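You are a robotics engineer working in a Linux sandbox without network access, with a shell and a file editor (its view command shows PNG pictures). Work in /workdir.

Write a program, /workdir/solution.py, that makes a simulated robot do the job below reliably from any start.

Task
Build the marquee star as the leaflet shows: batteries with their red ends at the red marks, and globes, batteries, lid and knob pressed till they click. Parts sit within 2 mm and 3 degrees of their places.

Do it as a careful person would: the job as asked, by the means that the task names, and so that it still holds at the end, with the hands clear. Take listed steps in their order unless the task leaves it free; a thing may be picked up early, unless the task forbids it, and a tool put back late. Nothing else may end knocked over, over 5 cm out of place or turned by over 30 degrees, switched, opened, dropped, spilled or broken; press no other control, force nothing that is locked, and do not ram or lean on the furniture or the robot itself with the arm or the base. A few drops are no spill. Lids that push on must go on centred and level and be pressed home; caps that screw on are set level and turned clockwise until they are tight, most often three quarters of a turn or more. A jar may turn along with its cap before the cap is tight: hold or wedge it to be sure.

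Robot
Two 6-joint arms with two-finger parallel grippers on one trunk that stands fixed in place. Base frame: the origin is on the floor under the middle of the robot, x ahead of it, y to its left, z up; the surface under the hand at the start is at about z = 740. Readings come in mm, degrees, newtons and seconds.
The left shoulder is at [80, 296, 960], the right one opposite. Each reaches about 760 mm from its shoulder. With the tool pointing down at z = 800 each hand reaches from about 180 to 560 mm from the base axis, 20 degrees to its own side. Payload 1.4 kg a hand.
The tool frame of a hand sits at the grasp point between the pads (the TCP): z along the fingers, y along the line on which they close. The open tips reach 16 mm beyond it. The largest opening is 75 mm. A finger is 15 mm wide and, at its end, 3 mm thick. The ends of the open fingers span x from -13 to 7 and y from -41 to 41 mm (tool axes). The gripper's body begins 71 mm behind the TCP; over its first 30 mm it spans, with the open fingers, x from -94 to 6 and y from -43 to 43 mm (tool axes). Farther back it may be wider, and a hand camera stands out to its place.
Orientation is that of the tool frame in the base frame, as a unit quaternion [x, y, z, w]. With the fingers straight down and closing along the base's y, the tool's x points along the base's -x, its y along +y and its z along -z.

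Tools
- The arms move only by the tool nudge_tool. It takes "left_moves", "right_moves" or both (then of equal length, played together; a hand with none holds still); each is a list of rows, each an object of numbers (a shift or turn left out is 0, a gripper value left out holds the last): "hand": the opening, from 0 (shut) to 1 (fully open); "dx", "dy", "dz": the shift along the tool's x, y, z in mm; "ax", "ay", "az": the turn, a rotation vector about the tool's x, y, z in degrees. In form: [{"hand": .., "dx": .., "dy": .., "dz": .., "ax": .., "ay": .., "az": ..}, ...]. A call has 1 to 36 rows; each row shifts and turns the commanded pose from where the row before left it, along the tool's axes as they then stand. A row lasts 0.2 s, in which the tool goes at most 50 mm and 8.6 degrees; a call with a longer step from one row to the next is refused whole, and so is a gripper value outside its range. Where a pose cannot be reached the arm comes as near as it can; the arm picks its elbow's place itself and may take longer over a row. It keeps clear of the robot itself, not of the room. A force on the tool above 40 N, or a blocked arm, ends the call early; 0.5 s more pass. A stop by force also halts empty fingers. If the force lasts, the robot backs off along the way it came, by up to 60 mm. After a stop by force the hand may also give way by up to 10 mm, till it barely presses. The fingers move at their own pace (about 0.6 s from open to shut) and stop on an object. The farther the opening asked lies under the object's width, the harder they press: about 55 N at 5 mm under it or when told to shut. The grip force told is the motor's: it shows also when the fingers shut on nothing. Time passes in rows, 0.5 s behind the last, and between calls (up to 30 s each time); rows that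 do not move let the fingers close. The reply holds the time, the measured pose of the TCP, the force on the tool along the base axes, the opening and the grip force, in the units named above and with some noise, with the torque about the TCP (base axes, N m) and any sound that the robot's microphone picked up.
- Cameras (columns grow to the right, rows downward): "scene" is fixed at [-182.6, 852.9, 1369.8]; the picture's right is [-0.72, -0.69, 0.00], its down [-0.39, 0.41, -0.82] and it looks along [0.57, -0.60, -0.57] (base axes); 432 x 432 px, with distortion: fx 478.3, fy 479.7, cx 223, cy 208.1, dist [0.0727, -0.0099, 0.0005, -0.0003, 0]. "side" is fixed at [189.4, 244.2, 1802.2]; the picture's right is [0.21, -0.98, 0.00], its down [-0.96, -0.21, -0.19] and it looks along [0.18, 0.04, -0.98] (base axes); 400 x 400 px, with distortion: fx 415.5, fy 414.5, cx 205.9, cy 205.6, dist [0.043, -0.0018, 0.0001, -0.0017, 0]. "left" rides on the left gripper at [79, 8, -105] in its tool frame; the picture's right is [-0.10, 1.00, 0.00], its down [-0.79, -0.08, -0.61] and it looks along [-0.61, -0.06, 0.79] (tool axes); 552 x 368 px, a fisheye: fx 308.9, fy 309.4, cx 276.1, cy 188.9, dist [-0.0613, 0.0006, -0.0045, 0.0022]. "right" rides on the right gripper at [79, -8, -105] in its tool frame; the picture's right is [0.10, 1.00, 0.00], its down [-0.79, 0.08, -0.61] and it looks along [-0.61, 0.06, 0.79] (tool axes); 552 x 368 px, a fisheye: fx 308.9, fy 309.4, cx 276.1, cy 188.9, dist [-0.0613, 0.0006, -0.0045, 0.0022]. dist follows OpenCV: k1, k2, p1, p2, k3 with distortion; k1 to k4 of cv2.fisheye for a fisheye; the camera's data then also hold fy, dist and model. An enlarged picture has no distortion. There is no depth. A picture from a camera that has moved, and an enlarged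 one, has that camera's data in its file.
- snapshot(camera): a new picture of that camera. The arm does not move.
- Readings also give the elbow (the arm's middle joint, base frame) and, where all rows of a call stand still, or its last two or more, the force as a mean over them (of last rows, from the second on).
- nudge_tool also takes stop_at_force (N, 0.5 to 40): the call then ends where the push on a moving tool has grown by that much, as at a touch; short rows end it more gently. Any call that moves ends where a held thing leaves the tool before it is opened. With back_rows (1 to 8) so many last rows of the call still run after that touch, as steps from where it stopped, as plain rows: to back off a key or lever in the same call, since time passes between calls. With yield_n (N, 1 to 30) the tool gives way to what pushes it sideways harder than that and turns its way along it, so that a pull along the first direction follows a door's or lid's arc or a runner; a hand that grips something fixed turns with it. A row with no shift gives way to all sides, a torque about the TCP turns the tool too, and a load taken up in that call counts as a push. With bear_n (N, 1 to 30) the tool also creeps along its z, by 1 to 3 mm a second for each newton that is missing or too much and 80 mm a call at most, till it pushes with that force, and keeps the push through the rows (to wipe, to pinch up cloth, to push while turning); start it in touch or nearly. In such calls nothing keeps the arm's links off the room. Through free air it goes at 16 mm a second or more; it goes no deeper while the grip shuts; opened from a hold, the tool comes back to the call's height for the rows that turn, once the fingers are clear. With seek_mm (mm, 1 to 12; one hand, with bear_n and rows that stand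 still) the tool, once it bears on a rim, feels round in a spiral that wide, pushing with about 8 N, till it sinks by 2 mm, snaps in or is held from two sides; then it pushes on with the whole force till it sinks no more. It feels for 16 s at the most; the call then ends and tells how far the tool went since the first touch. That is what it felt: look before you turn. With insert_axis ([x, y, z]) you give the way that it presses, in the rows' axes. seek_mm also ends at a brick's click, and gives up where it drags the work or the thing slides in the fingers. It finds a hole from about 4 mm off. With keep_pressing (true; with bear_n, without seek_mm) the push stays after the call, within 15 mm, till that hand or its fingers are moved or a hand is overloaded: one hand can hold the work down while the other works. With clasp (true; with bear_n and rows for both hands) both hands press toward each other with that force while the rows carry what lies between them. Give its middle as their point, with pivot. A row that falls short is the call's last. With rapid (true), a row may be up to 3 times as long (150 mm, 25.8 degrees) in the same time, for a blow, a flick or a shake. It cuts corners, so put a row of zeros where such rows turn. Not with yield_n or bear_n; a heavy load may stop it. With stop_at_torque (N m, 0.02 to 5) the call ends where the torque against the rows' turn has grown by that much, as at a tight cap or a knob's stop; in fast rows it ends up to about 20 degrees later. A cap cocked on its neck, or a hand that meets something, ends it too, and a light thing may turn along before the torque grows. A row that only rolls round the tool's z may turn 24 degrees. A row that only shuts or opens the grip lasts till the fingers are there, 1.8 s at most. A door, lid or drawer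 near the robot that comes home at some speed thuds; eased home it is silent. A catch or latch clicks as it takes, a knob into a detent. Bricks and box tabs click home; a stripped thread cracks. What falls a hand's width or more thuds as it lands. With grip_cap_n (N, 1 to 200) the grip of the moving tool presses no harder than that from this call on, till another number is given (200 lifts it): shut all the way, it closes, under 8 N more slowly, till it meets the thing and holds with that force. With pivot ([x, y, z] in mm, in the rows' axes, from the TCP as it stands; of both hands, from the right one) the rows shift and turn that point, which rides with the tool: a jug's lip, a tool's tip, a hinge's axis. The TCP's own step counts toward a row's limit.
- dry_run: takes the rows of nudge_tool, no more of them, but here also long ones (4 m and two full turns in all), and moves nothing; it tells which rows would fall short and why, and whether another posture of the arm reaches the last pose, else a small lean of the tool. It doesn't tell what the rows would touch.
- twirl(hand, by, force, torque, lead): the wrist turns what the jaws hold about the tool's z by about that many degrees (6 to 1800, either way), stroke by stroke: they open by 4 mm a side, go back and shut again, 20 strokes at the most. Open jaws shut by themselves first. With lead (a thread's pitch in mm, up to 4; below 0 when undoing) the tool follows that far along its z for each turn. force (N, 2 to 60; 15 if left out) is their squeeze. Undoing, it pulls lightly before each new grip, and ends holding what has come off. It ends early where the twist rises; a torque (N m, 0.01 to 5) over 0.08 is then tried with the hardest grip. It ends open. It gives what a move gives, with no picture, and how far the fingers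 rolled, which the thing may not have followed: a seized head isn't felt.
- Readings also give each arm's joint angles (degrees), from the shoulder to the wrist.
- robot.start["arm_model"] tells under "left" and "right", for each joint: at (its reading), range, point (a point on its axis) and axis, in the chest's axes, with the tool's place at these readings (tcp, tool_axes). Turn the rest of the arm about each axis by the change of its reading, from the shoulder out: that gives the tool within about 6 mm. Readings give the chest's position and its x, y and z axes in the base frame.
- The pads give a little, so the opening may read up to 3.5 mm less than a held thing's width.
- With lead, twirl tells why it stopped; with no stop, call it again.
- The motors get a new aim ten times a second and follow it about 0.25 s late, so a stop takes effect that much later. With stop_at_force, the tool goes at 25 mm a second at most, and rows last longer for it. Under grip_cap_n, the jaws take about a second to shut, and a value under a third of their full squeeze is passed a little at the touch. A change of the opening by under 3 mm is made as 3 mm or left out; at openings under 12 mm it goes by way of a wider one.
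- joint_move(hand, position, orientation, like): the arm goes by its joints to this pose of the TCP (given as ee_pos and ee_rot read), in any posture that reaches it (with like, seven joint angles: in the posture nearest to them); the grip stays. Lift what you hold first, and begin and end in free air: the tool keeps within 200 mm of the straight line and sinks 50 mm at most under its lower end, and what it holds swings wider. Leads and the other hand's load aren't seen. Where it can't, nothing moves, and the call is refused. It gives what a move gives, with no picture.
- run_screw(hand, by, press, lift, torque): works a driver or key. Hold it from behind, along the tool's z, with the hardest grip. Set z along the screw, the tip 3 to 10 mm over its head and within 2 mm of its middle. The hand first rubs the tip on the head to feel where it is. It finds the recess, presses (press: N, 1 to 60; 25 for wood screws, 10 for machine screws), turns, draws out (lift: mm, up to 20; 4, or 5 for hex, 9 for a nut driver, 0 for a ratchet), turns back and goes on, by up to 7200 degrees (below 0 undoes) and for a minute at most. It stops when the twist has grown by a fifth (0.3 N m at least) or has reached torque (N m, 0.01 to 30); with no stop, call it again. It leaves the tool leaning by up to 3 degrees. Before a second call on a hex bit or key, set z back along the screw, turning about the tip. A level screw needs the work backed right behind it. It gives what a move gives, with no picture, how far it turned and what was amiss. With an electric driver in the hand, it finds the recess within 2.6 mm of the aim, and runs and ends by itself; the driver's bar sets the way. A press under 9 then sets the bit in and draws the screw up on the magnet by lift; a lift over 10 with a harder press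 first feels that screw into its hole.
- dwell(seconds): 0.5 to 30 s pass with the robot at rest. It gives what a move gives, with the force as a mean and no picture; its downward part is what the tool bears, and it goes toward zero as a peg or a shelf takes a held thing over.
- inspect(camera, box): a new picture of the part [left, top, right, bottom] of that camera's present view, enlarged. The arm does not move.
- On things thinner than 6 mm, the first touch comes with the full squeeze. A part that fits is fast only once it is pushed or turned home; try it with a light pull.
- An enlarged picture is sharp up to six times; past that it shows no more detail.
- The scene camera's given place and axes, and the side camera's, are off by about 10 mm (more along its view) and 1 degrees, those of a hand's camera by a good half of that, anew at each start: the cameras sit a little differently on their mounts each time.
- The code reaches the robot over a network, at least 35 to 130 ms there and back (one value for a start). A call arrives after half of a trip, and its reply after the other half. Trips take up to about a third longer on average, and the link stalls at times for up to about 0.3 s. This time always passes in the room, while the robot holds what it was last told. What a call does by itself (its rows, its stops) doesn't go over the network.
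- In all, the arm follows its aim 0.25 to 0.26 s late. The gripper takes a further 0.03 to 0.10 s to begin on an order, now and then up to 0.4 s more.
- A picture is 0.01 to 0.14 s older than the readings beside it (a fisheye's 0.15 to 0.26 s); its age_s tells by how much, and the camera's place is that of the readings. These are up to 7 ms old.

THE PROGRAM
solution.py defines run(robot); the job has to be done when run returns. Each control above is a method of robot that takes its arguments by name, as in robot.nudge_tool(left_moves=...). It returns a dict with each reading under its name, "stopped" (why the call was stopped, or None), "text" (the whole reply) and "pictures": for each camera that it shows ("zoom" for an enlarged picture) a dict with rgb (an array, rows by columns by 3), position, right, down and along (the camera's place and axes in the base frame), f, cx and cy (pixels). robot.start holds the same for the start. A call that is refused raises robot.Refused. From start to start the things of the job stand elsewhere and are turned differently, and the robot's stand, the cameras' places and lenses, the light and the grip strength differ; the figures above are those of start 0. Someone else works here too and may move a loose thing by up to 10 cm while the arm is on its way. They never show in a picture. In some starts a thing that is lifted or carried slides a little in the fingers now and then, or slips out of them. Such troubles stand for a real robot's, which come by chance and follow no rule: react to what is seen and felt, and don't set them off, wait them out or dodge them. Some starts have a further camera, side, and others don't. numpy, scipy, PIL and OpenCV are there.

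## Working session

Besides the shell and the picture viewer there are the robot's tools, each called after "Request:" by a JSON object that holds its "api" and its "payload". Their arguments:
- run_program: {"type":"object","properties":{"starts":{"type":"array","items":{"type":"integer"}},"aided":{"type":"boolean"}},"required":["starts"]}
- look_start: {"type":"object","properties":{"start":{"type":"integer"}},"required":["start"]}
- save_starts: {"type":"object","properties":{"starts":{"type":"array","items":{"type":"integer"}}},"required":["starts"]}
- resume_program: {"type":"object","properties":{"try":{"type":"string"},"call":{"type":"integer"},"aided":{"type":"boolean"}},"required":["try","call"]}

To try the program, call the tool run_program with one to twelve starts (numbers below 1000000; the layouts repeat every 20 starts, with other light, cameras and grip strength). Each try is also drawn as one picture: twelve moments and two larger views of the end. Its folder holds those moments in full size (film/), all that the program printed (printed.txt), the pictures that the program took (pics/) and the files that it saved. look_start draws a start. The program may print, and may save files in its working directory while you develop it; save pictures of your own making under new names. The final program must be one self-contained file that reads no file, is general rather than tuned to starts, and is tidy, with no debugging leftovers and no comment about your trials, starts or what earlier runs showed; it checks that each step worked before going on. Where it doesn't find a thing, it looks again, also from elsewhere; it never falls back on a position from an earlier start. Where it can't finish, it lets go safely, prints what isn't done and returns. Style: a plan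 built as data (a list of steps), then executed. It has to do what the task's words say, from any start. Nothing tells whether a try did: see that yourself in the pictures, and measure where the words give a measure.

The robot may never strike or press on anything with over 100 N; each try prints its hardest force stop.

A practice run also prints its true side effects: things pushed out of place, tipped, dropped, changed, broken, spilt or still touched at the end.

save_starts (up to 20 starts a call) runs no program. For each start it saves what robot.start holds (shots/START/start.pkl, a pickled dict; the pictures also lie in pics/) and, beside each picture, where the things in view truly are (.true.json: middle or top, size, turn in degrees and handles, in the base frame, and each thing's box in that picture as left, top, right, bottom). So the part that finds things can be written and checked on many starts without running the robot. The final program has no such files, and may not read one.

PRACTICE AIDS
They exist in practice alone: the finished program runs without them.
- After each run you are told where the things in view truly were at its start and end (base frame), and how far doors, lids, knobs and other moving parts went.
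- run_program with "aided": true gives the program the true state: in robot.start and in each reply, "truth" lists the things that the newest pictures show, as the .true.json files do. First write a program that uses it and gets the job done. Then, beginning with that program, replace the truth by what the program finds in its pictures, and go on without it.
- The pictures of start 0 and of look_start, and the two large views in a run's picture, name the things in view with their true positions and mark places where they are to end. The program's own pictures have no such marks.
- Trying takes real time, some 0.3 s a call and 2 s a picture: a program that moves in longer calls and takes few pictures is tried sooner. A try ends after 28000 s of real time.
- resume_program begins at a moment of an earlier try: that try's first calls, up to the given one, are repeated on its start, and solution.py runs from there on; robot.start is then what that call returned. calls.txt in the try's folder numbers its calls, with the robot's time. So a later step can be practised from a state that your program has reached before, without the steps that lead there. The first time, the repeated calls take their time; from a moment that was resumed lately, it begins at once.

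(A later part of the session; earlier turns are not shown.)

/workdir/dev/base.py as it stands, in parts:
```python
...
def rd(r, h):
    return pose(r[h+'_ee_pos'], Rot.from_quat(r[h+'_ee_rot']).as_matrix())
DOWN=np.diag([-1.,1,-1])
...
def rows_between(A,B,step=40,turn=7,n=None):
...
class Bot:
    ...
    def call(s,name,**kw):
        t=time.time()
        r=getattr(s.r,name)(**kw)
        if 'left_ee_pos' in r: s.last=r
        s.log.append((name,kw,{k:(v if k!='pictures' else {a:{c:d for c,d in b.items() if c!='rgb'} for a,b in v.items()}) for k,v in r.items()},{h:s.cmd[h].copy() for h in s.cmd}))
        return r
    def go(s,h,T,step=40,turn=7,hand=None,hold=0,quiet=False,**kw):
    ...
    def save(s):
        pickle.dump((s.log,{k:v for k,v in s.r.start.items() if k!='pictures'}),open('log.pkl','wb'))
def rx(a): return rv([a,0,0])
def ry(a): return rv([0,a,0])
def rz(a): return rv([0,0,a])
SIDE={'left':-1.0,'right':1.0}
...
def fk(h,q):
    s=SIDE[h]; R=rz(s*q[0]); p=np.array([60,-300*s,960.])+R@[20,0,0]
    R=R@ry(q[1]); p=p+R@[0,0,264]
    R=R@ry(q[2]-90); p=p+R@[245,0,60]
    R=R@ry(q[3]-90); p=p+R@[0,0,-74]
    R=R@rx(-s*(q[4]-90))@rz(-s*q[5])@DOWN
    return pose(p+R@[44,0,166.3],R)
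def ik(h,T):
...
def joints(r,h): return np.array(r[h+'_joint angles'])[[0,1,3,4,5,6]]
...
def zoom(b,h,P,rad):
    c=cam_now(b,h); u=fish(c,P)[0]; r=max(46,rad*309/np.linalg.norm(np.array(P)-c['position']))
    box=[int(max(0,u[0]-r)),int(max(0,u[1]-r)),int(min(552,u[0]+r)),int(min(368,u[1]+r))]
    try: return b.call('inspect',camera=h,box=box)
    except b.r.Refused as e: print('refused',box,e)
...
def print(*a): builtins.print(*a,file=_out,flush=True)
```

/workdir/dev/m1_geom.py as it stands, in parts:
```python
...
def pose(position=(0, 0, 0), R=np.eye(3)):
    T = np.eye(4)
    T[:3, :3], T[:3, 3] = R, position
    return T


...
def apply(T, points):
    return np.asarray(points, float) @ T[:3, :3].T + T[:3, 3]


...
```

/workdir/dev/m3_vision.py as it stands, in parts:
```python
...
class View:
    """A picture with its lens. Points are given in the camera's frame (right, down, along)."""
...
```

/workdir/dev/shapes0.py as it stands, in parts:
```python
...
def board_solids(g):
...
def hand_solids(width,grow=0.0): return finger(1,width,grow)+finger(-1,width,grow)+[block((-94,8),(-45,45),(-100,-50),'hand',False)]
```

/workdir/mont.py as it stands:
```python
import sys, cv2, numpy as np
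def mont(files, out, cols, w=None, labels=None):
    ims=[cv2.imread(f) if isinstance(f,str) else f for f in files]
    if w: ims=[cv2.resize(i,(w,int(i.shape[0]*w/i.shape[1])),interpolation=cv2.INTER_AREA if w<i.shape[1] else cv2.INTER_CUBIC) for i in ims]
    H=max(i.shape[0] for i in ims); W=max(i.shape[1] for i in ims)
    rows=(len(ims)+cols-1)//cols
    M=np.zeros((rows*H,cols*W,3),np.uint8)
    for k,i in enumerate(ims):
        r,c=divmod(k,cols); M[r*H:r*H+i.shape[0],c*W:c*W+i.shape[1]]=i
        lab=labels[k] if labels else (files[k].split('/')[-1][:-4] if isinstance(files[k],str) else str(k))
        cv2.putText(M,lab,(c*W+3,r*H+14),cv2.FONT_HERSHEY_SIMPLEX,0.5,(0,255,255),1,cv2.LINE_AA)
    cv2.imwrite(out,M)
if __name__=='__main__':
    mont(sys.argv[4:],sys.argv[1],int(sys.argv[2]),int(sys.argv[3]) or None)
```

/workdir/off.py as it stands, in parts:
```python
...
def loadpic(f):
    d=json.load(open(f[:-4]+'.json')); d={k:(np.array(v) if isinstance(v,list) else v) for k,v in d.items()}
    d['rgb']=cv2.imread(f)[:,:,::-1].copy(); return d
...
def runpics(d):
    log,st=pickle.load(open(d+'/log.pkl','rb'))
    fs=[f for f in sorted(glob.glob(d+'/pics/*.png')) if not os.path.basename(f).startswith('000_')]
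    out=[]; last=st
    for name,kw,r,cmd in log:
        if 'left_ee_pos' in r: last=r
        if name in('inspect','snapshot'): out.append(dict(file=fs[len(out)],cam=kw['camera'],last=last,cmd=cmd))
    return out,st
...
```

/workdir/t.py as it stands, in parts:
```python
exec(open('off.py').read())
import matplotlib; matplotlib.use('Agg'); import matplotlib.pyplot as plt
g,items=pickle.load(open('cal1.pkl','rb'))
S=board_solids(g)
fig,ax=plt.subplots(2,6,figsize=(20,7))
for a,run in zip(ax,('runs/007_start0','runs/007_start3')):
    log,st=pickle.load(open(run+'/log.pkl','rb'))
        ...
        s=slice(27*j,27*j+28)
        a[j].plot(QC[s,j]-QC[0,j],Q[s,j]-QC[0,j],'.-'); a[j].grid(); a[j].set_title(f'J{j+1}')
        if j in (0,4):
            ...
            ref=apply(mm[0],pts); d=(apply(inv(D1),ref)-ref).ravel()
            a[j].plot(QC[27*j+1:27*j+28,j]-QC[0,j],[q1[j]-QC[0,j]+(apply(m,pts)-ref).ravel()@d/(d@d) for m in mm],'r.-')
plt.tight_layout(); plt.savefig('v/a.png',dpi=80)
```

View /workdir/v/a.png

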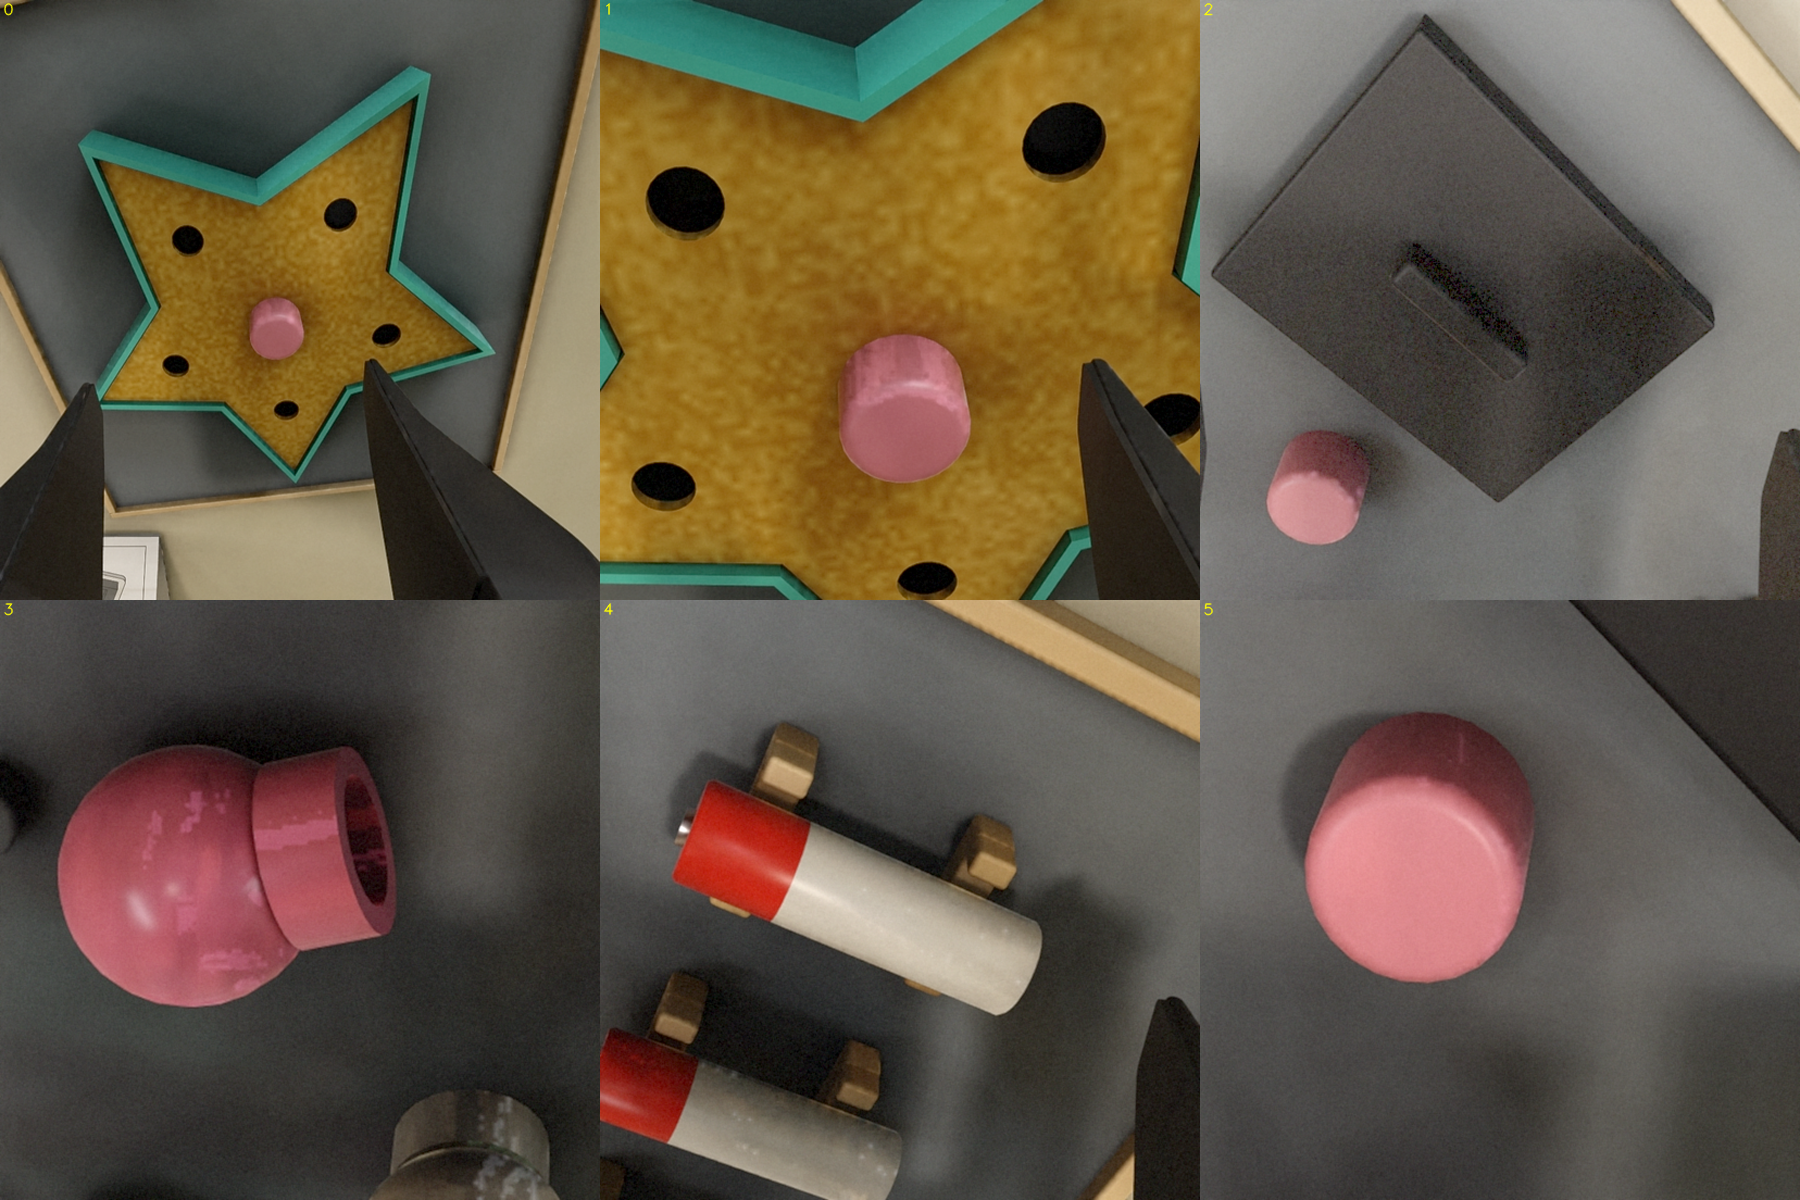

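```bash
cd /workdir; python - <<'E'
s=open('t.py').read()
s=s.replace("import matplotlib; matplotlib.use('Agg'); import matplotlib.pyplot as plt\n","").replace("fig,ax=plt.subplots(2,6,figsize=(20,7))\n","ax=[0,0]\n")
s=s.replace("a[j].plot(QC[s,j]-QC[0,j],Q[s,j]-QC[0,j],'.-'); a[j].grid(); a[j].set_title(f'J{j+1}')","print(f'J{j+1} lag',' '.join('%3d'%(100*x) for x in QC[s,j]-Q[s,j]))")
s=s.replace("a[j].plot(QC[27*j+1:27*j+28,j]-QC[0,j],[q1[j]-QC[0,j]+(apply(m,pts)-ref).ravel()@d/(d@d) for m in mm],'r.-')","print('true-read ',' '.join('%3d'%(100*(q1[j]+(apply(m,pts)-ref).ravel()@d/(d@d)-qq)) for m,qq in zip(mm,Q[27*j+1:27*j+28,j])))")
s=s.replace("plt.tight_layout(); plt.savefig('v/a.png',dpi=80)","")
s+='''
for run in ('runs/007_start0','runs/007_start3'):
  log,st=pickle.load(open(run+'/log.pkl','rb'))
  for n,kw,r,c in log:
    if 'stop_at_force' in kw or 'bear_n' in kw: print(r['stopped'], '|', r['text'].split('1.0]]')[-1])
'''
open('t.py','w').write(s)
E
python t.py
```

```text
J1 lag   4  24  10  25  28  27  24   5  -4 -23 -14 -20 -29 -13  -1  -4  -3 -27 -22  -2   8  26  27  21  24  27  19 -14
true-read    0  -3  -1   0   0   1   7  21  23  25  28  25  33  37  31  40  35  37  31  17  11   6   3   0   5   5  21
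J2 lag -23   6  28  53  61  28  36   6 -14 -33 -58 -77 -79 -102 -75 -95 -120 -75 -79 -54 -35 -12  15  40  51  52  61   8
J3 lag  -8  22  32  21  10 -27  -1 -26 -45 -70 -45 -52 -44 -55 -50 -57 -64 -36 -37 -19   3  -6   2  -5 -50 -26 -24 -71
J4 lag  40  29  66  53  45  26  61  35  36  10  31   7   4 -11   8   9  -2  -7  -2  35  48  23  48  74  25  47  18  32
J5 lag  -2  22  21   0  26  41  29   4   3 -22 -32 -57 -36 -13 -38 -30 -43 -34 -13   0  25  -8  17   6  31  -1  22 -16
true-read    0  -7  -6  -5  -8   1   0   2   1   1   2   6  31  10   7  18  11  24   3   4  -2  -1   5   5  -8  -8   2
J6 lag  -5  19  13  38  41  34  49  24   0 -29  -8 -35 -45 -42 -43 -52 -20 -34 -46 -21  -2  22  29  17  37  35  32 -14
J1 lag  50  44  48  38  26  33  29  14  10  -8 -13  -5 -10 -13 -18 -25 -39 -23 -19   1   9  24  42  32  52  18  19  -8
true-read    0   0   0  -7  -7  -6   4  24  26  29  25  28  29  26  19  21  19  23  19   0  -8 -10 -18  -9 -20 -34 -12
J2 lag  23  43  69  60  52  81  50  25   0 -25 -35 -52 -68 -80 -66 -102 -81 -70 -95 -65 -42 -15   5  28  53  72  41   4
J3 lag   7  33   9  18   8  -7  -9 -38 -14 -22  19 -20  -9 -14 -30 -16 -33  -9 -13  11 -13   7  22  15  23  10   5 -40
J4 lag  -7  25  48  57   6  23  43  18 -14   0 -22 -53 -52 -69 -52 -86 -51 -75 -53 -26  -9  15  37  32  21  52  32  -9
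J5 lag  22  46  26  41  65  68  64  39  12   0 -25 -12 -22 -39 -42 -67 -29 -44 -69 -44 -13  -1  23  13  43  37  67  21
true-read    0 -14 -25 -12 -10 -30 -29 -31 -20 -20  -5  -9 -14  -4  -5  -2  -3  -3  -3   2 -10 -10 -23 -17 -18 -12  -8
J6 lag  -1   0  24  39  32  39  34  14  -6 -31 -34 -19 -44 -46 -49 -51 -56 -32 -26 -10  15  20  38  29  28  31  39  -3
stopped in row 13 (left hand): the force on the tool changed by as much as was asked; the commanded pose now lies on the row's line, as far along as the tool got | 
stopped in row 13 (left hand): the force on the tool changed by as much as was asked; the commanded pose now lies on the row's line, as far along as the tool got
None | 
stopped in row 15 (left hand): the force on the tool changed by as much as was asked; the commanded pose now lies on the row's line, as far along as the tool got | 
stopped in row 15 (left hand): the force on the tool changed by as much as was asked; the commanded pose now lies on the row's line, as far along as the tool got
None | 
```

```bash
cd /workdir; cat >> off.py <<'E'
def chain(h,q):
    s=SIDE[h]; P=[];A=[]
    p=np.array([60,-300*s,960.]); P.append(p);A.append(s*UP)
    R=rz(s*q[0]); p=p+R@[20,0,0]; P.append(p);A.append(R[:,1])
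    R=R@ry(q[1]); p=p+R@[0,0,264]; P.append(p);A.append(R[:,1])
    R=R@ry(q[2]-90); p=p+R@[245,0,60]; P.append(p);A.append(R[:,1])
    R=R@ry(q[3]-90); p=p+R@[0,0,-74]; P.append(p);A.append(-s*R[:,0])
    R=R@rx(-s*(q[4]-90)); P.append(p);A.append(-s*R[:,2])
    R=R@rz(-s*q[5])@DOWN
    return np.array(P),np.array(A),pose(p+R@[44,0,166.3],R)
E
cat > t.py <<'E'
exec(open('off.py').read())
for run in ('runs/007_start0','runs/007_start3','runs/006_start19'):
    log,st=pickle.load(open(run+'/log.pkl','rb'))
    X=[];Y=[];QQ=[]
    for n,kw,r,c in log[:229]:
        if n!='nudge_tool' or 'left_moves' not in kw: continue
        q=ik('left',rd(r,'left')); qc=ik('left',c['left']); P,A,T=chain('left',q)
        F=np.array(r.get('left_mean force',r['left_wrist_force'])); M=np.array(r['left_wrist_torque'])
        tau=np.cross(A,(T[:3,3]-P)/1000)@F+A@M
        X.append(qc-q);Y.append(tau);QQ.append(q)
    X=np.array(X);Y=np.array(Y);QQ=np.array(QQ)
    for j in range(6):
        p=np.polyfit(X[:,j],Y[:,j],1); print(run[-7:],j+1,'Nm/deg',round(p[0],3),'bias',round(p[1],2),'res',np.std(Y[:,j]-np.polyval(p,X[:,j])).round(3),'lag sd',X[:,j].std().round(2))
    if run.endswith('0'):
        for j in range(6):
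            s=slice(7+27*j,7+27*j+28); print('q  ',' '.join('%4d'%(100*x) for x in QQ[s,j]-QQ[7,j])); print('tau',' '.join('%4d'%(100*x) for x in Y[s,j]))
E
python t.py
```

```text
_start0 1 Nm/deg -0.204 bias -0.03 res 0.145 lag sd 0.17
_start0 2 Nm/deg -0.268 bias 0.03 res 0.174 lag sd 0.25
_start0 3 Nm/deg -0.208 bias 0.02 res 0.302 lag sd 0.27
_start0 4 Nm/deg -0.101 bias 0.05 res 0.179 lag sd 0.22
_start0 5 Nm/deg -0.049 bias 0.0 res 0.084 lag sd 0.14
_start0 6 Nm/deg -0.035 bias -0.0 res 0.03 lag sd 0.23
q      0   39   49   71   97  124  119  104   97   64   44   29  -11  -49  -71  -97  -97 -127 -123 -109 -101  -78  -47  -24   -3   30   14    2
tau   -9    5  -21  -19  -15   -3  -11   -5   39   38   17   -4   30  -13  -13   14    0   11    5    9   -7  -36  -22   -2  -21  -33    9   -3
q      0    2    2   19   77   94   99   95   88   88   83   60   58    6    1    1  -68  -89  -89  -83  -81  -84  -84  -70  -47  -31  -27  -20
tau   16  -34  -14  -20  -13  -17   25   -1   -3   34   21    3   15   11   22   26   21   45    1    4   -6   -8   -7  -10  -14  -21    6  -28
q    -47  -33    2   39  102  101  100   95   95   45   27   -5  -20  -49  -67  -85 -138 -162 -155 -153 -118 -102  -70    0    1   23   20   21
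tau  -64   16  -25  -43   39  -15  -15   36   13   -3   33   52   26   59   34   70   -6   50    6    2   19  -38  -25   64  -20 -100   16   27
q      9   -2   35   68  112  102  103   77   78   32   31    9    0  -44  -70  -83 -103 -133 -146 -134  -84  -84  -85  -11   -8   45  -19  -19
tau    9   -7    3   -5   22   20   45    2  -21   -7   20  -13   36   -4   14   19    1   -5  -20   -4   -2    1  -13   -1  -29    5  -24   12
q     -3   21   67   66   76  113  114   90   90   75   75   29  -18  -18  -51  -63  -97 -143 -131 -132  -73  -74  -38  -38   19   20    9    9
tau    0    4   -1   -8   -6  -11   -5   -3    9    5    1    4    5    0   -2   12   -4    1    9   -5   -1    7    1   12   -1    2   10   12
q     30   60   60   83  114  125  125  125  128   83   85   69   41   18    1  -54  -66  -78  -78  -73  -73  -54  -18  -12   13   42   38
tau    0   -5   -3   -1    0   -4   -2   -3   -3    1    0    2    6    1    1    2    3    0    0    2    2    0    0   -2   -5   -4    5
_start3 1 Nm/deg -0.033 bias 0.0 res 0.186 lag sd 0.14
_start3 2 Nm/deg -0.112 bias 0.05 res 0.245 lag sd 0.32
_start3 3 Nm/deg -0.105 bias 0.11 res 0.426 lag sd 0.21
_start3 4 Nm/deg -0.402 bias 0.06 res 0.266 lag sd 0.24
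_start3 5 Nm/deg -0.054 bias 0.0 res 0.084 lag sd 0.23
_start3 6 Nm/deg -0.046 bias -0.0 res 0.032 lag sd 0.15
start19 1 Nm/deg -0.548 bias 0.03 res 0.218 lag sd 0.19
start19 2 Nm/deg 0.144 bias 0.04 res 0.367 lag sd 0.61
start19 3 Nm/deg -1.335 bias -0.1 res 0.482 lag sd 0.43
start19 4 Nm/deg 0.668 bias 0.06 res 0.445 lag sd 0.37
start19 5 Nm/deg 0.17 bias -0.0 res 0.111 lag sd 0.32
start19 6 Nm/deg 0.003 bias -0.0 res 0.067 lag sd 0.37
```

```bash
cd /workdir; cat > t.py <<'E'
exec(open('off.py').read())
for run in ('runs/007_start0',):
    log,st=pickle.load(open(run+'/log.pkl','rb'))
    X=[];Y=[];QQ=[];tt=[]
    for n,kw,r,c in log[:229]:
        if n!='nudge_tool' or 'left_moves' not in kw: continue
        q=ik('left',rd(r,'left')); qc=ik('left',c['left']); X.append(qc);QQ.append(q);tt.append(r['time_s'])
    X=np.array(X);QQ=np.array(QQ)
    for i in list(range(7,20))+list(range(62,76))+list(range(115,130)): print(tt[i],' '.join('%4d'%(100*x) for x in X[i]-X[6]),' | ',' '.join('%4d'%(100*x) for x in QQ[i]-X[6]))
E
python t.py
```

```text
16.7   25    0    0    0    0    0  |     0   19   50  -13    6  -24
17.8   49    0    0    0    0    0  |    39   21   32  -12   11   14
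18.8   75    0    0    0    0    0  |    49   14   42  -48    6    1
19.9  100    0    0    0    0    0  |    71   17   34   -9    1    0
21.0  125    0    0    0    0    0  |    97   20   34  -12    3    3
22.1  150    0    0    0    0    0  |   125   11   37  -30    3    7
23.2  125    0    0    0    0    0  |   119   10   41  -33    2    1
24.2  100    0    0    0    0    0  |   104   17    5   31    5   -1
25.3   75    0    0    0    0    0  |    98   14   19  -16   13   14
26.6   49    0    0    0    0    0  |    64   16   11   -9   10   15
27.6   25    0    0    0    0    0  |    45   21    7   -9    8    9
28.7    0    0    0    0    0    0  |    29   17   13    0    9   16
29.8  -24    0    0    0    0    0  |   -11   17   15   -1    4   -1
73.9    0    0   50    0    0    0  |    16    2   17    0   17    2
74.9    0    0   75    0    0    0  |     9   -9   53   -1   19    6
75.9    0    0   99    0    0    0  |    24   -3   89    0   28   21
76.9    0    0  125    0    0    0  |    12   -1  152  -39   17   10
77.9    0    0  150    0    0    0  |    20    1  151  -30   19    6
78.9    0    0  125    0    0    0  |    15    1  151  -30   19   12
79.9    0    0   99    0    0    0  |    11    6  145   -5   10    8
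80.9    0    0   75    0    0    0  |    15    0  145  -22   19   12
81.9    0    0   50    0    0    0  |    17    2   95   -9   14    4
82.9    0    0   25    0    0    0  |    17    1   77  -12   12   16
83.9    0    0    0    0    0    0  |     7   -5   44   -7    6    5
84.9    0    0  -25    0    0    0  |    11   -1   30  -10   17    9
85.9    0    0  -50    0    0    0  |    16    0    0   -6   26   14
86.9    0    0  -75    0    0    0  |     4   -3  -17   -5   10    3
126.7    0    0    0    0   25    0  |     0   -1   43  -32    2    0
127.8    0    0    0    0   50    0  |     8    6   31  -20   28    5
128.9    0    0    0    0   75    0  |     7    0   40  -17   74    0
130.0    0    0    0    0  100    0  |     0    0   32   -9   73   -7
131.1    0    0    0    0  125    0  |     0   -8   43  -25   83   -8
132.2    0    0    0    0  150    0  |    -5   -4   43   -9  120   -2
133.3    0    0    0    0  125    0  |    -3   -3   44  -11  120    0
134.3    0    0    0    0  100    0  |   -12   -2   39   -4   96   -7
135.4    0    0    0    0   75    0  |    -1   -1   36   -1   97   -8
136.5    0    0    0    0   50    0  |     2  -14   54  -41   82   -5
137.6    0    0    0    0   25    0  |     2  -15   53  -38   82   -5
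138.7    0    0    0    0    0    0  |    -2   -7   43  -31   36   -6
139.8    0    0    0    0  -25    0  |   -14   -8   46  -38  -11   -2
140.8    0    0    0    0  -49    0  |   -13   -6   44  -38  -11   -1
141.9    0    0    0    0  -75    0  |    -4   -3   40  -32  -44   -1
```

```bash
cd /workdir; cat > t.py <<'E'
exec(open('off.py').read())
for run in ('runs/007_start0',):
    log,st=pickle.load(open(run+'/log.pkl','rb'))
    L=[(r,c) for n,kw,r,c in log[:229] if n=='nudge_tool' and 'left_moves' in kw]
    for i in list(range(62,72))+list(range(142,160)):
        r,c=L[i]; print(r['time_s'],np.array(r['left_ee_pos'])-c['left'][:3,3],r['left_ee_rot'],r['left_joint angles'],r['left_elbow'],r['right_ee_pos'],r['right_ee_rot'])
E
python t.py
```

```text
73.9 [ 2.2  -0.45  1.08] [0.174, 0.981, -0.014, 0.084] [2.8, 15.3, 0.0, 123.5, 31.8, 87.2, -17.1] [149.7, 296.0, 1215.0] [259.2, -381.4, 959.3] [0.002, 1.0, -0.004, 0.001]
74.9 [ 1.8  -0.03  1.26] [0.173, 0.981, -0.014, 0.082] [2.7, 15.3, 0.0, 123.8, 31.9, 87.2, -17.1] [149.7, 296.0, 1215.0] [259.3, -381.4, 959.3] [0.002, 1.0, -0.004, 0.001]
75.9 [ 0.71 -0.61  0.53] [0.173, 0.982, -0.014, 0.078] [2.7, 15.3, 0.0, 124.3, 31.8, 87.2, -17.1] [149.7, 296.0, 1215.0] [259.3, -381.4, 959.3] [0.002, 1.0, -0.004, 0.001]
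76.9 [-0.18 -0.18 -0.91] [0.173, 0.982, -0.015, 0.076] [2.7, 15.3, 0.0, 124.9, 31.4, 87.2, -17.1] [149.7, 296.0, 1215.0] [259.3, -381.4, 959.3] [0.002, 1.0, -0.004, 0.001]
77.9 [ 1.13 -0.56 -0.16] [0.174, 0.982, -0.015, 0.075] [2.8, 15.3, 0.0, 124.9, 31.4, 87.2, -17.1] [149.0, 295.9, 1215.1] [259.3, -381.4, 959.3] [0.002, 1.0, -0.004, 0.001]
78.9 [-0.58 -0.28 -1.01] [0.173, 0.982, -0.015, 0.075] [2.8, 15.3, 0.0, 124.9, 31.4, 87.2, -17.1] [149.9, 295.9, 1215.0] [259.3, -381.4, 959.3] [0.002, 1.0, -0.004, 0.001]
79.9 [-3.09 -0.21 -1.87] [0.173, 0.982, -0.016, 0.073] [2.7, 15.3, 0.0, 124.9, 31.6, 87.2, -17.1] [149.9, 295.9, 1215.0] [259.3, -381.4, 959.3] [0.002, 1.0, -0.004, 0.001]
80.9 [-3.9  -0.13 -2.44] [0.173, 0.982, -0.015, 0.075] [2.7, 15.3, 0.0, 124.8, 31.5, 87.2, -17.1] [149.9, 295.9, 1215.0] [259.3, -381.4, 959.3] [0.002, 1.0, -0.004, 0.001]
81.9 [-2.8  -0.35 -1.72] [0.174, 0.982, -0.015, 0.078] [2.8, 15.3, 0.0, 124.3, 31.7, 87.2, -17.1] [149.9, 295.9, 1215.0] [259.3, -381.4, 959.3] [0.002, 1.0, -0.004, 0.001]
82.9 [-3.1  -0.48 -1.91] [0.173, 0.982, -0.015, 0.08] [2.7, 15.3, 0.0, 124.1, 31.6, 87.2, -17.1] [149.9, 295.9, 1215.0] [259.3, -381.4, 959.3] [0.002, 1.0, -0.004, 0.001]
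156.0 [-1.13  0.28 -1.  ] [0.173, 0.981, -0.014, 0.084] [2.6, 15.3, 0.0, 123.7, 31.6, 87.2, -17.1] [149.1, 296.0, 1215.0] [259.6, -381.5, 959.4] [0.001, 1.0, -0.003, 0.001]
157.2 [-1.17  0.56 -1.  ] [0.17, 0.982, -0.014, 0.084] [2.6, 15.3, 0.0, 123.7, 31.6, 87.2, -16.8] [149.1, 296.0, 1215.0] [259.6, -381.5, 959.4] [0.001, 1.0, -0.003, 0.001]
158.2 [-1.11  0.74 -1.  ] [0.17, 0.982, -0.014, 0.084] [2.6, 15.3, 0.0, 123.7, 31.6, 87.2, -16.8] [149.1, 296.0, 1215.0] [259.6, -381.5, 959.4] [0.001, 1.0, -0.003, 0.001]
159.2 [-1.04  0.82 -1.  ] [0.168, 0.982, -0.014, 0.084] [2.6, 15.3, 0.0, 123.7, 31.6, 87.2, -16.6] [149.1, 296.0, 1215.0] [259.6, -381.5, 959.4] [0.001, 1.0, -0.003, 0.001]
160.2 [-1.38  0.41 -1.2 ] [0.166, 0.982, -0.014, 0.084] [2.6, 15.3, 0.0, 123.7, 31.6, 87.2, -16.3] [149.9, 296.0, 1214.9] [259.6, -381.5, 959.4] [0.001, 1.0, -0.003, 0.001]
161.1 [-1.32  0.69 -1.2 ] [0.165, 0.983, -0.014, 0.084] [2.6, 15.3, 0.0, 123.7, 31.6, 87.2, -16.2] [149.1, 295.9, 1214.9] [259.6, -381.5, 959.4] [0.001, 1.0, -0.003, 0.001]
162.1 [-1.38  0.51 -1.2 ] [0.165, 0.983, -0.014, 0.084] [2.6, 15.3, 0.0, 123.7, 31.6, 87.2, -16.2] [149.1, 295.9, 1214.9] [259.6, -381.5, 959.4] [0.001, 1.0, -0.003, 0.001]
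163.1 [-1.44 -0.08 -1.2 ] [0.165, 0.982, -0.015, 0.085] [2.7, 15.3, 0.0, 123.7, 31.6, 87.2, -16.2] [149.1, 295.9, 1214.9] [259.6, -381.5, 959.4] [0.001, 1.0, -0.003, 0.001]
164.1 [-1.51 -0.06 -1.2 ] [0.165, 0.983, -0.014, 0.084] [2.6, 15.3, 0.0, 123.7, 31.6, 87.2, -16.2] [149.1, 295.9, 1214.9] [259.6, -381.4, 959.4] [0.001, 1.0, -0.003, 0.001]
165.1 [-1.47  0.46 -1.  ] [0.168, 0.982, -0.014, 0.084] [2.5, 15.3, 0.0, 123.7, 31.6, 87.2, -16.6] [150.1, 296.1, 1215.0] [259.6, -381.4, 959.4] [0.001, 1.0, -0.003, 0.001]
166.1 [-1.53 -0.12 -1.  ] [0.168, 0.982, -0.015, 0.085] [2.6, 15.3, 0.0, 123.7, 31.6, 87.2, -16.6] [150.1, 296.1, 1215.0] [259.6, -381.4, 959.4] [0.001, 1.0, -0.003, 0.001]
167.1 [-1.5 -0.3 -1. ] [0.17, 0.982, -0.014, 0.085] [2.7, 15.3, 0.0, 123.7, 31.6, 87.2, -16.8] [150.1, 296.1, 1215.0] [259.6, -381.4, 959.4] [0.001, 1.0, -0.003, 0.001]
168.1 [-1.47 -0.18 -1.  ] [0.172, 0.981, -0.014, 0.085] [2.6, 15.3, 0.0, 123.6, 31.6, 87.2, -17.0] [150.1, 296.1, 1215.0] [259.6, -381.4, 959.4] [0.001, 1.0, -0.003, 0.001]
169.1 [-1.73 -0.16 -0.9 ] [0.174, 0.981, -0.014, 0.084] [2.6, 15.3, 0.0, 123.7, 31.7, 87.2, -17.2] [149.0, 296.0, 1215.0] [259.6, -381.4, 959.4] [0.001, 1.0, -0.003, 0.001]
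170.1 [-1.7  -0.54 -0.9 ] [0.176, 0.981, -0.014, 0.084] [2.7, 15.3, 0.0, 123.7, 31.7, 87.2, -17.4] [150.0, 296.2, 1215.0] [259.6, -381.4, 959.4] [0.001, 1.0, -0.003, 0.001]
171.1 [-1.67  0.58 -1.  ] [0.179, 0.98, -0.014, 0.084] [2.5, 15.3, 0.0, 123.6, 31.7, 87.2, -17.9] [150.0, 296.2, 1215.0] [259.6, -381.4, 959.4] [0.001, 1.0, -0.003, 0.001]
172.1 [-1.64 -0.1  -1.  ] [0.181, 0.98, -0.014, 0.084] [2.7, 15.3, 0.0, 123.6, 31.7, 87.2, -17.9] [150.0, 296.2, 1215.0] [259.6, -381.4, 959.4] [0.001, 1.0, -0.003, 0.001]
173.2 [-1.61  0.12 -1.  ] [0.182, 0.98, -0.013, 0.084] [2.6, 15.3, 0.0, 123.6, 31.7, 87.2, -18.2] [150.0, 296.2, 1215.0] [259.6, -381.4, 959.4] [0.001, 1.0, -0.003, 0.001]
```

```bash
cd /workdir; cat > dev/e6.py <<'E'
def path(b,h,qs,**kw):
    rows=[]
    for q in qs:
        T=fk(h,q); rows+=rows_between(b.cmd[h],T,n=1); b.cmd[h]=T
    return b.call('nudge_tool',**{h+'_moves':rows},**kw)
def run(robot):
    b=Bot(robot); t0=time.time()
    tr={t['name']:t for t in robot.start['truth']}
    C=np.array(tr['star backboard']['centre'])
    h='left'; rng=np.random.default_rng(1)
    b.go('right',pose([260,-380,960],DOWN))
    T=pose(C+[-30,0,65],rz(-20)@ry(-10)@DOWN)
    b.go(h,T,hold=3)
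    D=np.array([.3,.75,.45,.45,.4,.4])
    for m in range(6):
        print('MARK',len(b.log))
        for k in range(9):
            Tt=T.copy(); Tt[:3,3]+=rng.uniform(-1.5,1.5,3); qt=ik(h,Tt)
            U=Tt.copy(); U[2,3]+=10; s=np.sign(qt-ik(h,U)); s[[0,4,5]]=1
            if m<3:
                n=(2,4,9)[m]; q1=qt-s*(2*D+0.7)
                qs=[q1,q1]+[q1+(qt-q1)*(i+1)/n for i in range(n)]+[qt]*2
            elif m<5:
                qs=[qt+s*D*a for a in ([2.2,-2,1.8,-1.6,1.4,-1.2,1,-.8] if m==3 else [3,-3,2.7,-2.7,2.4,-2.4,2.1,-2.1,1.8,-1.8,1.5,-1.5,1.2,-1.2,.9,-.9]) for _ in range(2 if m==3 else 1)]+[qt]*2
            else:
                U[2,3]+=15; qu=ik(h,U); s2=s*np.array([1,0,0,0,1,1]); q1=qu-s2*(2*D+0.7)
                qs=[q1,q1,(q1+qu)/2,qu]+[qu+(qt-qu)*(i+1)/6 for i in range(6)]+[qt]*2
            path(b,h,qs)
            zoom(b,h,C,120)
    print('end',time.time()-t0)
    b.save()
E
cat dev/base.py dev/e6.py > solution.py
```

```text
(no output)
```

Request:
{"api": "run_program", "payload": {"starts": [0,3], "aided": true}}

```text
start 0: the program ran to its end; ended at 177 s after 110 calls; force stops 0; side effects: none; picture: runs/008_start0/film.png
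truly, at the start (base frame, mm): star backboard middle [445.0, 291.0, 751.0], turned -96.0 degrees; glitter liner middle [444.0, 577.0, 775.0], turned -83.0 degrees; star rim middle [445.0, 577.0, 759.0], turned -83.0 degrees; white globe middle [502.0, 121.0, 758.0], turned 145.0 degrees; pink globe middle [514.0, 41.0, 758.0], turned -167.0 degrees; white globe middle [557.0, -65.0, 758.0], turned -52.0 degrees; white globe middle [472.0, 50.0, 761.0], turned -89.0 degrees; pink globe middle [454.0, -2.0, 758.0], turned 62.0 degrees; battery middle [333.0, 72.0, 760.0], turned -89.0 degrees; battery middle [377.0, 73.0, 760.0], turned -89.0 degrees; battery middle [421.0, 74.0, 760.0], turned -89.0 degrees; battery lid middle [356.0, -42.0, 755.0], turned -89.0 degrees; dimmer knob middle [408.0, -34.0, 754.0], turned -69.0 degrees; globe tray middle [433.0, 14.0, 749.0], turned -89.0 degrees; star tray middle [439.0, 577.0, 753.0], turned -83.0 degrees; marquee leaflet middle [713.0, 282.0, 873.0], turned -92.0 degrees
truly, at the end (base frame, mm): star backboard middle [445.0, 291.0, 751.0], turned -96.0 degrees; glitter liner middle [444.0, 577.0, 775.0], turned -83.0 degrees; star rim middle [445.0, 577.0, 759.0], turned -83.0 degrees; white globe middle [502.0, 121.0, 758.0], turned 145.0 degrees; pink globe middle [514.0, 41.0, 758.0], turned -167.0 degrees; white globe middle [557.0, -65.0, 758.0], turned -52.0 degrees; white globe middle [472.0, 50.0, 761.0], turned -89.0 degrees; pink globe middle [454.0, -2.0, 758.0], turned 62.0 degrees; battery middle [333.0, 72.0, 760.0], turned -89.0 degrees; battery middle [377.0, 73.0, 760.0], turned -89.0 degrees; battery middle [421.0, 74.0, 760.0], turned -89.0 degrees; battery lid middle [356.0, -42.0, 755.0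], turned -89.0 degrees; dimmer knob middle [408.0, -34.0, 754.0], turned -69.0 degrees; marquee leaflet middle [713.0, 282.0, 873.0], turned -92.0 degrees; globe tray middle [433.0, 14.0, 749.0], turned -89.0 degrees; star tray middle [439.0, 577.0, 753.0], turned -83.0 degrees

start 3: the program ran to its end; ended at 173 s after 110 calls; force stops 0; side effects: none; picture: runs/008_start3/film.png
truly, at the start (base frame, mm): star backboard middle [468.0, 95.0, 751.0], turned -90.0 degrees; glitter liner middle [477.0, 374.0, 781.0], turned -77.0 degrees; star rim middle [489.0, 380.0, 759.0], turned -124.0 degrees; white globe middle [608.0, -108.0, 758.0], turned 151.0 degrees; pink globe middle [589.0, -163.0, 758.0], turned 88.0 degrees; white globe middle [565.0, -358.0, 753.0], turned -13.0 degrees; white globe middle [553.0, -105.0, 758.0], turned 138.0 degrees; pink globe middle [528.0, -205.0, 758.0], turned -132.0 degrees; battery middle [396.0, -135.0, 760.0], turned -90.0 degrees; battery middle [440.0, -135.0, 760.0], turned -90.0 degrees; battery middle [484.0, -135.0, 760.0], turned -90.0 degrees; battery lid middle [404.0, -233.0, 755.0], turned 14.0 degrees; dimmer knob middle [472.0, -222.0, 754.0], turned 98.0 degrees; globe tray middle [495.0, -195.0, 749.0], turned -90.0 degrees; star tray middle [474.0, 374.0, 753.0], turned -82.0 degrees; marquee leaflet middle [757.0, 88.0, 873.0], turned -89.0 degrees
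truly, at the end (base frame, mm): star backboard middle [468.0, 95.0, 751.0], turned -90.0 degrees; glitter liner middle [477.0, 374.0, 781.0], turned -77.0 degrees; star rim middle [489.0, 380.0, 759.0], turned -124.0 degrees; white globe middle [608.0, -108.0, 758.0], turned 151.0 degrees; pink globe middle [589.0, -163.0, 758.0], turned 88.0 degrees; white globe middle [565.0, -358.0, 753.0], turned -13.0 degrees; white globe middle [553.0, -105.0, 758.0], turned 138.0 degrees; pink globe middle [528.0, -205.0, 758.0], turned -132.0 degrees; battery middle [396.0, -135.0, 760.0], turned -90.0 degrees; battery middle [440.0, -135.0, 760.0], turned -90.0 degrees; battery middle [484.0, -135.0, 760.0], turned -90.0 degrees; battery lid middle [404.0, -233.0, 755.0], turned 14.0 degrees; dimmer knob middle [472.0, -222.0, 754.0], turned 98.0 degrees; star tray middle [474.0, 374.0, 753.0], turned -82.0 degrees; marquee leaflet middle [757.0, 88.0, 873.0], turned -89.0 degrees; globe tray middle [495.0, -195.0, 749.0], turned -90.0 degrees
```

```bash
cd /workdir; cat > t.py <<'E'
exec(open('off.py').read())
g,items=pickle.load(open('cal1.pkl','rb'))
S=board_solids(g)
for run in sorted(glob.glob('runs/008*')):
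    pics,st=runpics(run)
    tr={t['name']:t for t in st['truth']}['star backboard']
    B=pose(np.r_[tr['centre'][:2],743],rz(tr['yaw']))@pose([0,25.85,0])
    M=None;E=[];Er=[];L=[]
    for p in pics:
        v=View(loadpic(p['file'])); X=inv(v.read)@rd(p['last'],'left')
        if M is None:
            M=inv(v.read)@B; X0=X
            for k in range(2): M=Fit(v,S,M,[30,30,30,5,5,5],[(hand_solids(75),X)],reach=25 if k==0 else 4).place
        M=Fit(v,S,M,[10,10,10,2,2,2],[(hand_solids(75),X)],reach=6).place
        M=Fit(v,S,M,[10,10,10,2,2,2],[(hand_solids(75),X)],reach=2).place
        E.append((B@inv(M)@X0)[:3,3]-p['cmd']['left'][:3,3]); Er.append(rd(p['last'],'left')[:3,3]-p['cmd']['left'][:3,3]); L.append(ik('left',p['cmd']['left'])-joints(p['last'],'left'))
    E=np.array(E).reshape(6,9,3);Er=np.array(Er).reshape(6,9,3);L=np.array(L).reshape(6,9,6)
    for m in range(6): print(run[-6:],m,'true',E[m].mean(0),'sd',E[m].std(0),'read',Er[m].mean(0),'sd',Er[m].std(0),'diff sd',(E[m]-Er[m]).std(0),'lag',L[m].mean(0),L[m].std(0))
E
python t.py
```

```text
start0 0 true [-1.05  1.92  3.57] sd [0.56 0.97 1.29] read [2.89 0.68 4.1 ] sd [0.56 1.   1.25] diff sd [0.1  0.07 0.15] lag [0.23 0.58 0.2  0.03 0.24 0.25] [0.14 0.29 0.15 0.17 0.11 0.16]
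start0 1 true [-0.95  2.29  3.62] sd [0.43 0.63 0.69] read [3.04 1.05 4.19] sd [0.41 0.68 0.66] diff sd [0.08 0.11 0.11] lag [ 0.27  0.53  0.28 -0.09  0.3   0.36] [0.11 0.17 0.14 0.13 0.13 0.16]
start0 2 true [-1.83  3.37  3.79] sd [0.84 1.08 1.06] read [2.17 2.21 4.33] sd [0.92 1.12 1.01] diff sd [0.14 0.07 0.11] lag [ 0.53  0.74 -0.    0.03  0.47  0.62] [0.18 0.16 0.18 0.14 0.18 0.21]
start0 3 true [-6.48  3.28 -0.71] sd [0.57 0.83 0.99] read [-2.47  2.72  0.09] sd [0.61 0.72 0.97] diff sd [0.12 0.41 0.07] lag [ 0.39  0.39 -0.62  0.08  0.02  0.5 ] [0.09 0.16 0.17 0.25 0.09 0.18]
start0 4 true [-5.32  2.96 -0.22] sd [1.38 0.55 0.89] read [-1.31  2.5   0.52] sd [1.38 0.54 0.88] diff sd [0.11 0.61 0.12] lag [ 0.33  0.32 -0.37  0.04 -0.01  0.39] [0.08 0.14 0.16 0.21 0.05 0.15]
start0 5 true [-1.84  3.54  4.9 ] sd [0.64 0.54 0.97] read [2.18 2.4  5.5 ] sd [0.61 0.54 0.98] diff sd [0.09 0.21 0.1 ] lag [ 0.49  0.74  0.28 -0.44  0.32  0.61] [0.11 0.2  0.3  0.28 0.13 0.12]
start3 0 true [1.71 7.72 7.89] sd [0.64 0.76 1.32] read [3.07 0.16 6.06] sd [0.63 0.83 1.3 ] diff sd [0.11 0.17 0.13] lag [ 0.34  0.76  0.13 -0.    0.36  0.24] [0.15 0.13 0.21 0.19 0.13 0.15]
start3 1 true [0.8  7.99 7.15] sd [0.66 0.58 1.  ] read [2.14 0.53 5.23] sd [0.66 0.62 1.07] diff sd [0.1  0.16 0.09] lag [ 0.33  0.73  0.02 -0.02  0.43  0.39] [0.11 0.1  0.29 0.2  0.17 0.14]
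start3 2 true [0.19 7.68 6.58] sd [0.81 0.56 0.83] read [1.55 0.22 4.74] sd [0.79 0.56 0.92] diff sd [0.08 0.07 0.14] lag [ 0.29  0.85 -0.35  0.31  0.48  0.28] [0.08 0.15 0.31 0.2  0.2  0.1 ]
start3 3 true [-3.17  7.76 -0.02] sd [1.65 0.65 1.3 ] read [-2.2   1.44 -1.47] sd [1.01 0.52 1.19] diff sd [1.83 0.44 0.49] lag [ 0.05  0.27 -0.82  0.39  0.07  0.11] [0.07 0.21 0.28 0.21 0.13 0.1 ]
start3 4 true [-4.52  7.68  0.48] sd [0.77 0.9  0.62] read [-2.62  1.68 -1.29] sd [0.87 0.74 0.61] diff sd [0.26 0.27 0.17] lag [ 0.04  0.46 -1.14  0.6   0.12  0.06] [0.08 0.12 0.17 0.13 0.07 0.11]
start3 5 true [-1.29  7.82  7.53] sd [0.5  0.4  0.59] read [0.18 0.43 5.63] sd [0.55 0.46 0.52] diff sd [0.12 0.11 0.11] lag [ 0.15  1.18 -0.72  0.31  0.31  0.26] [0.08 0.18 0.32 0.26 0.14 0.11]
```

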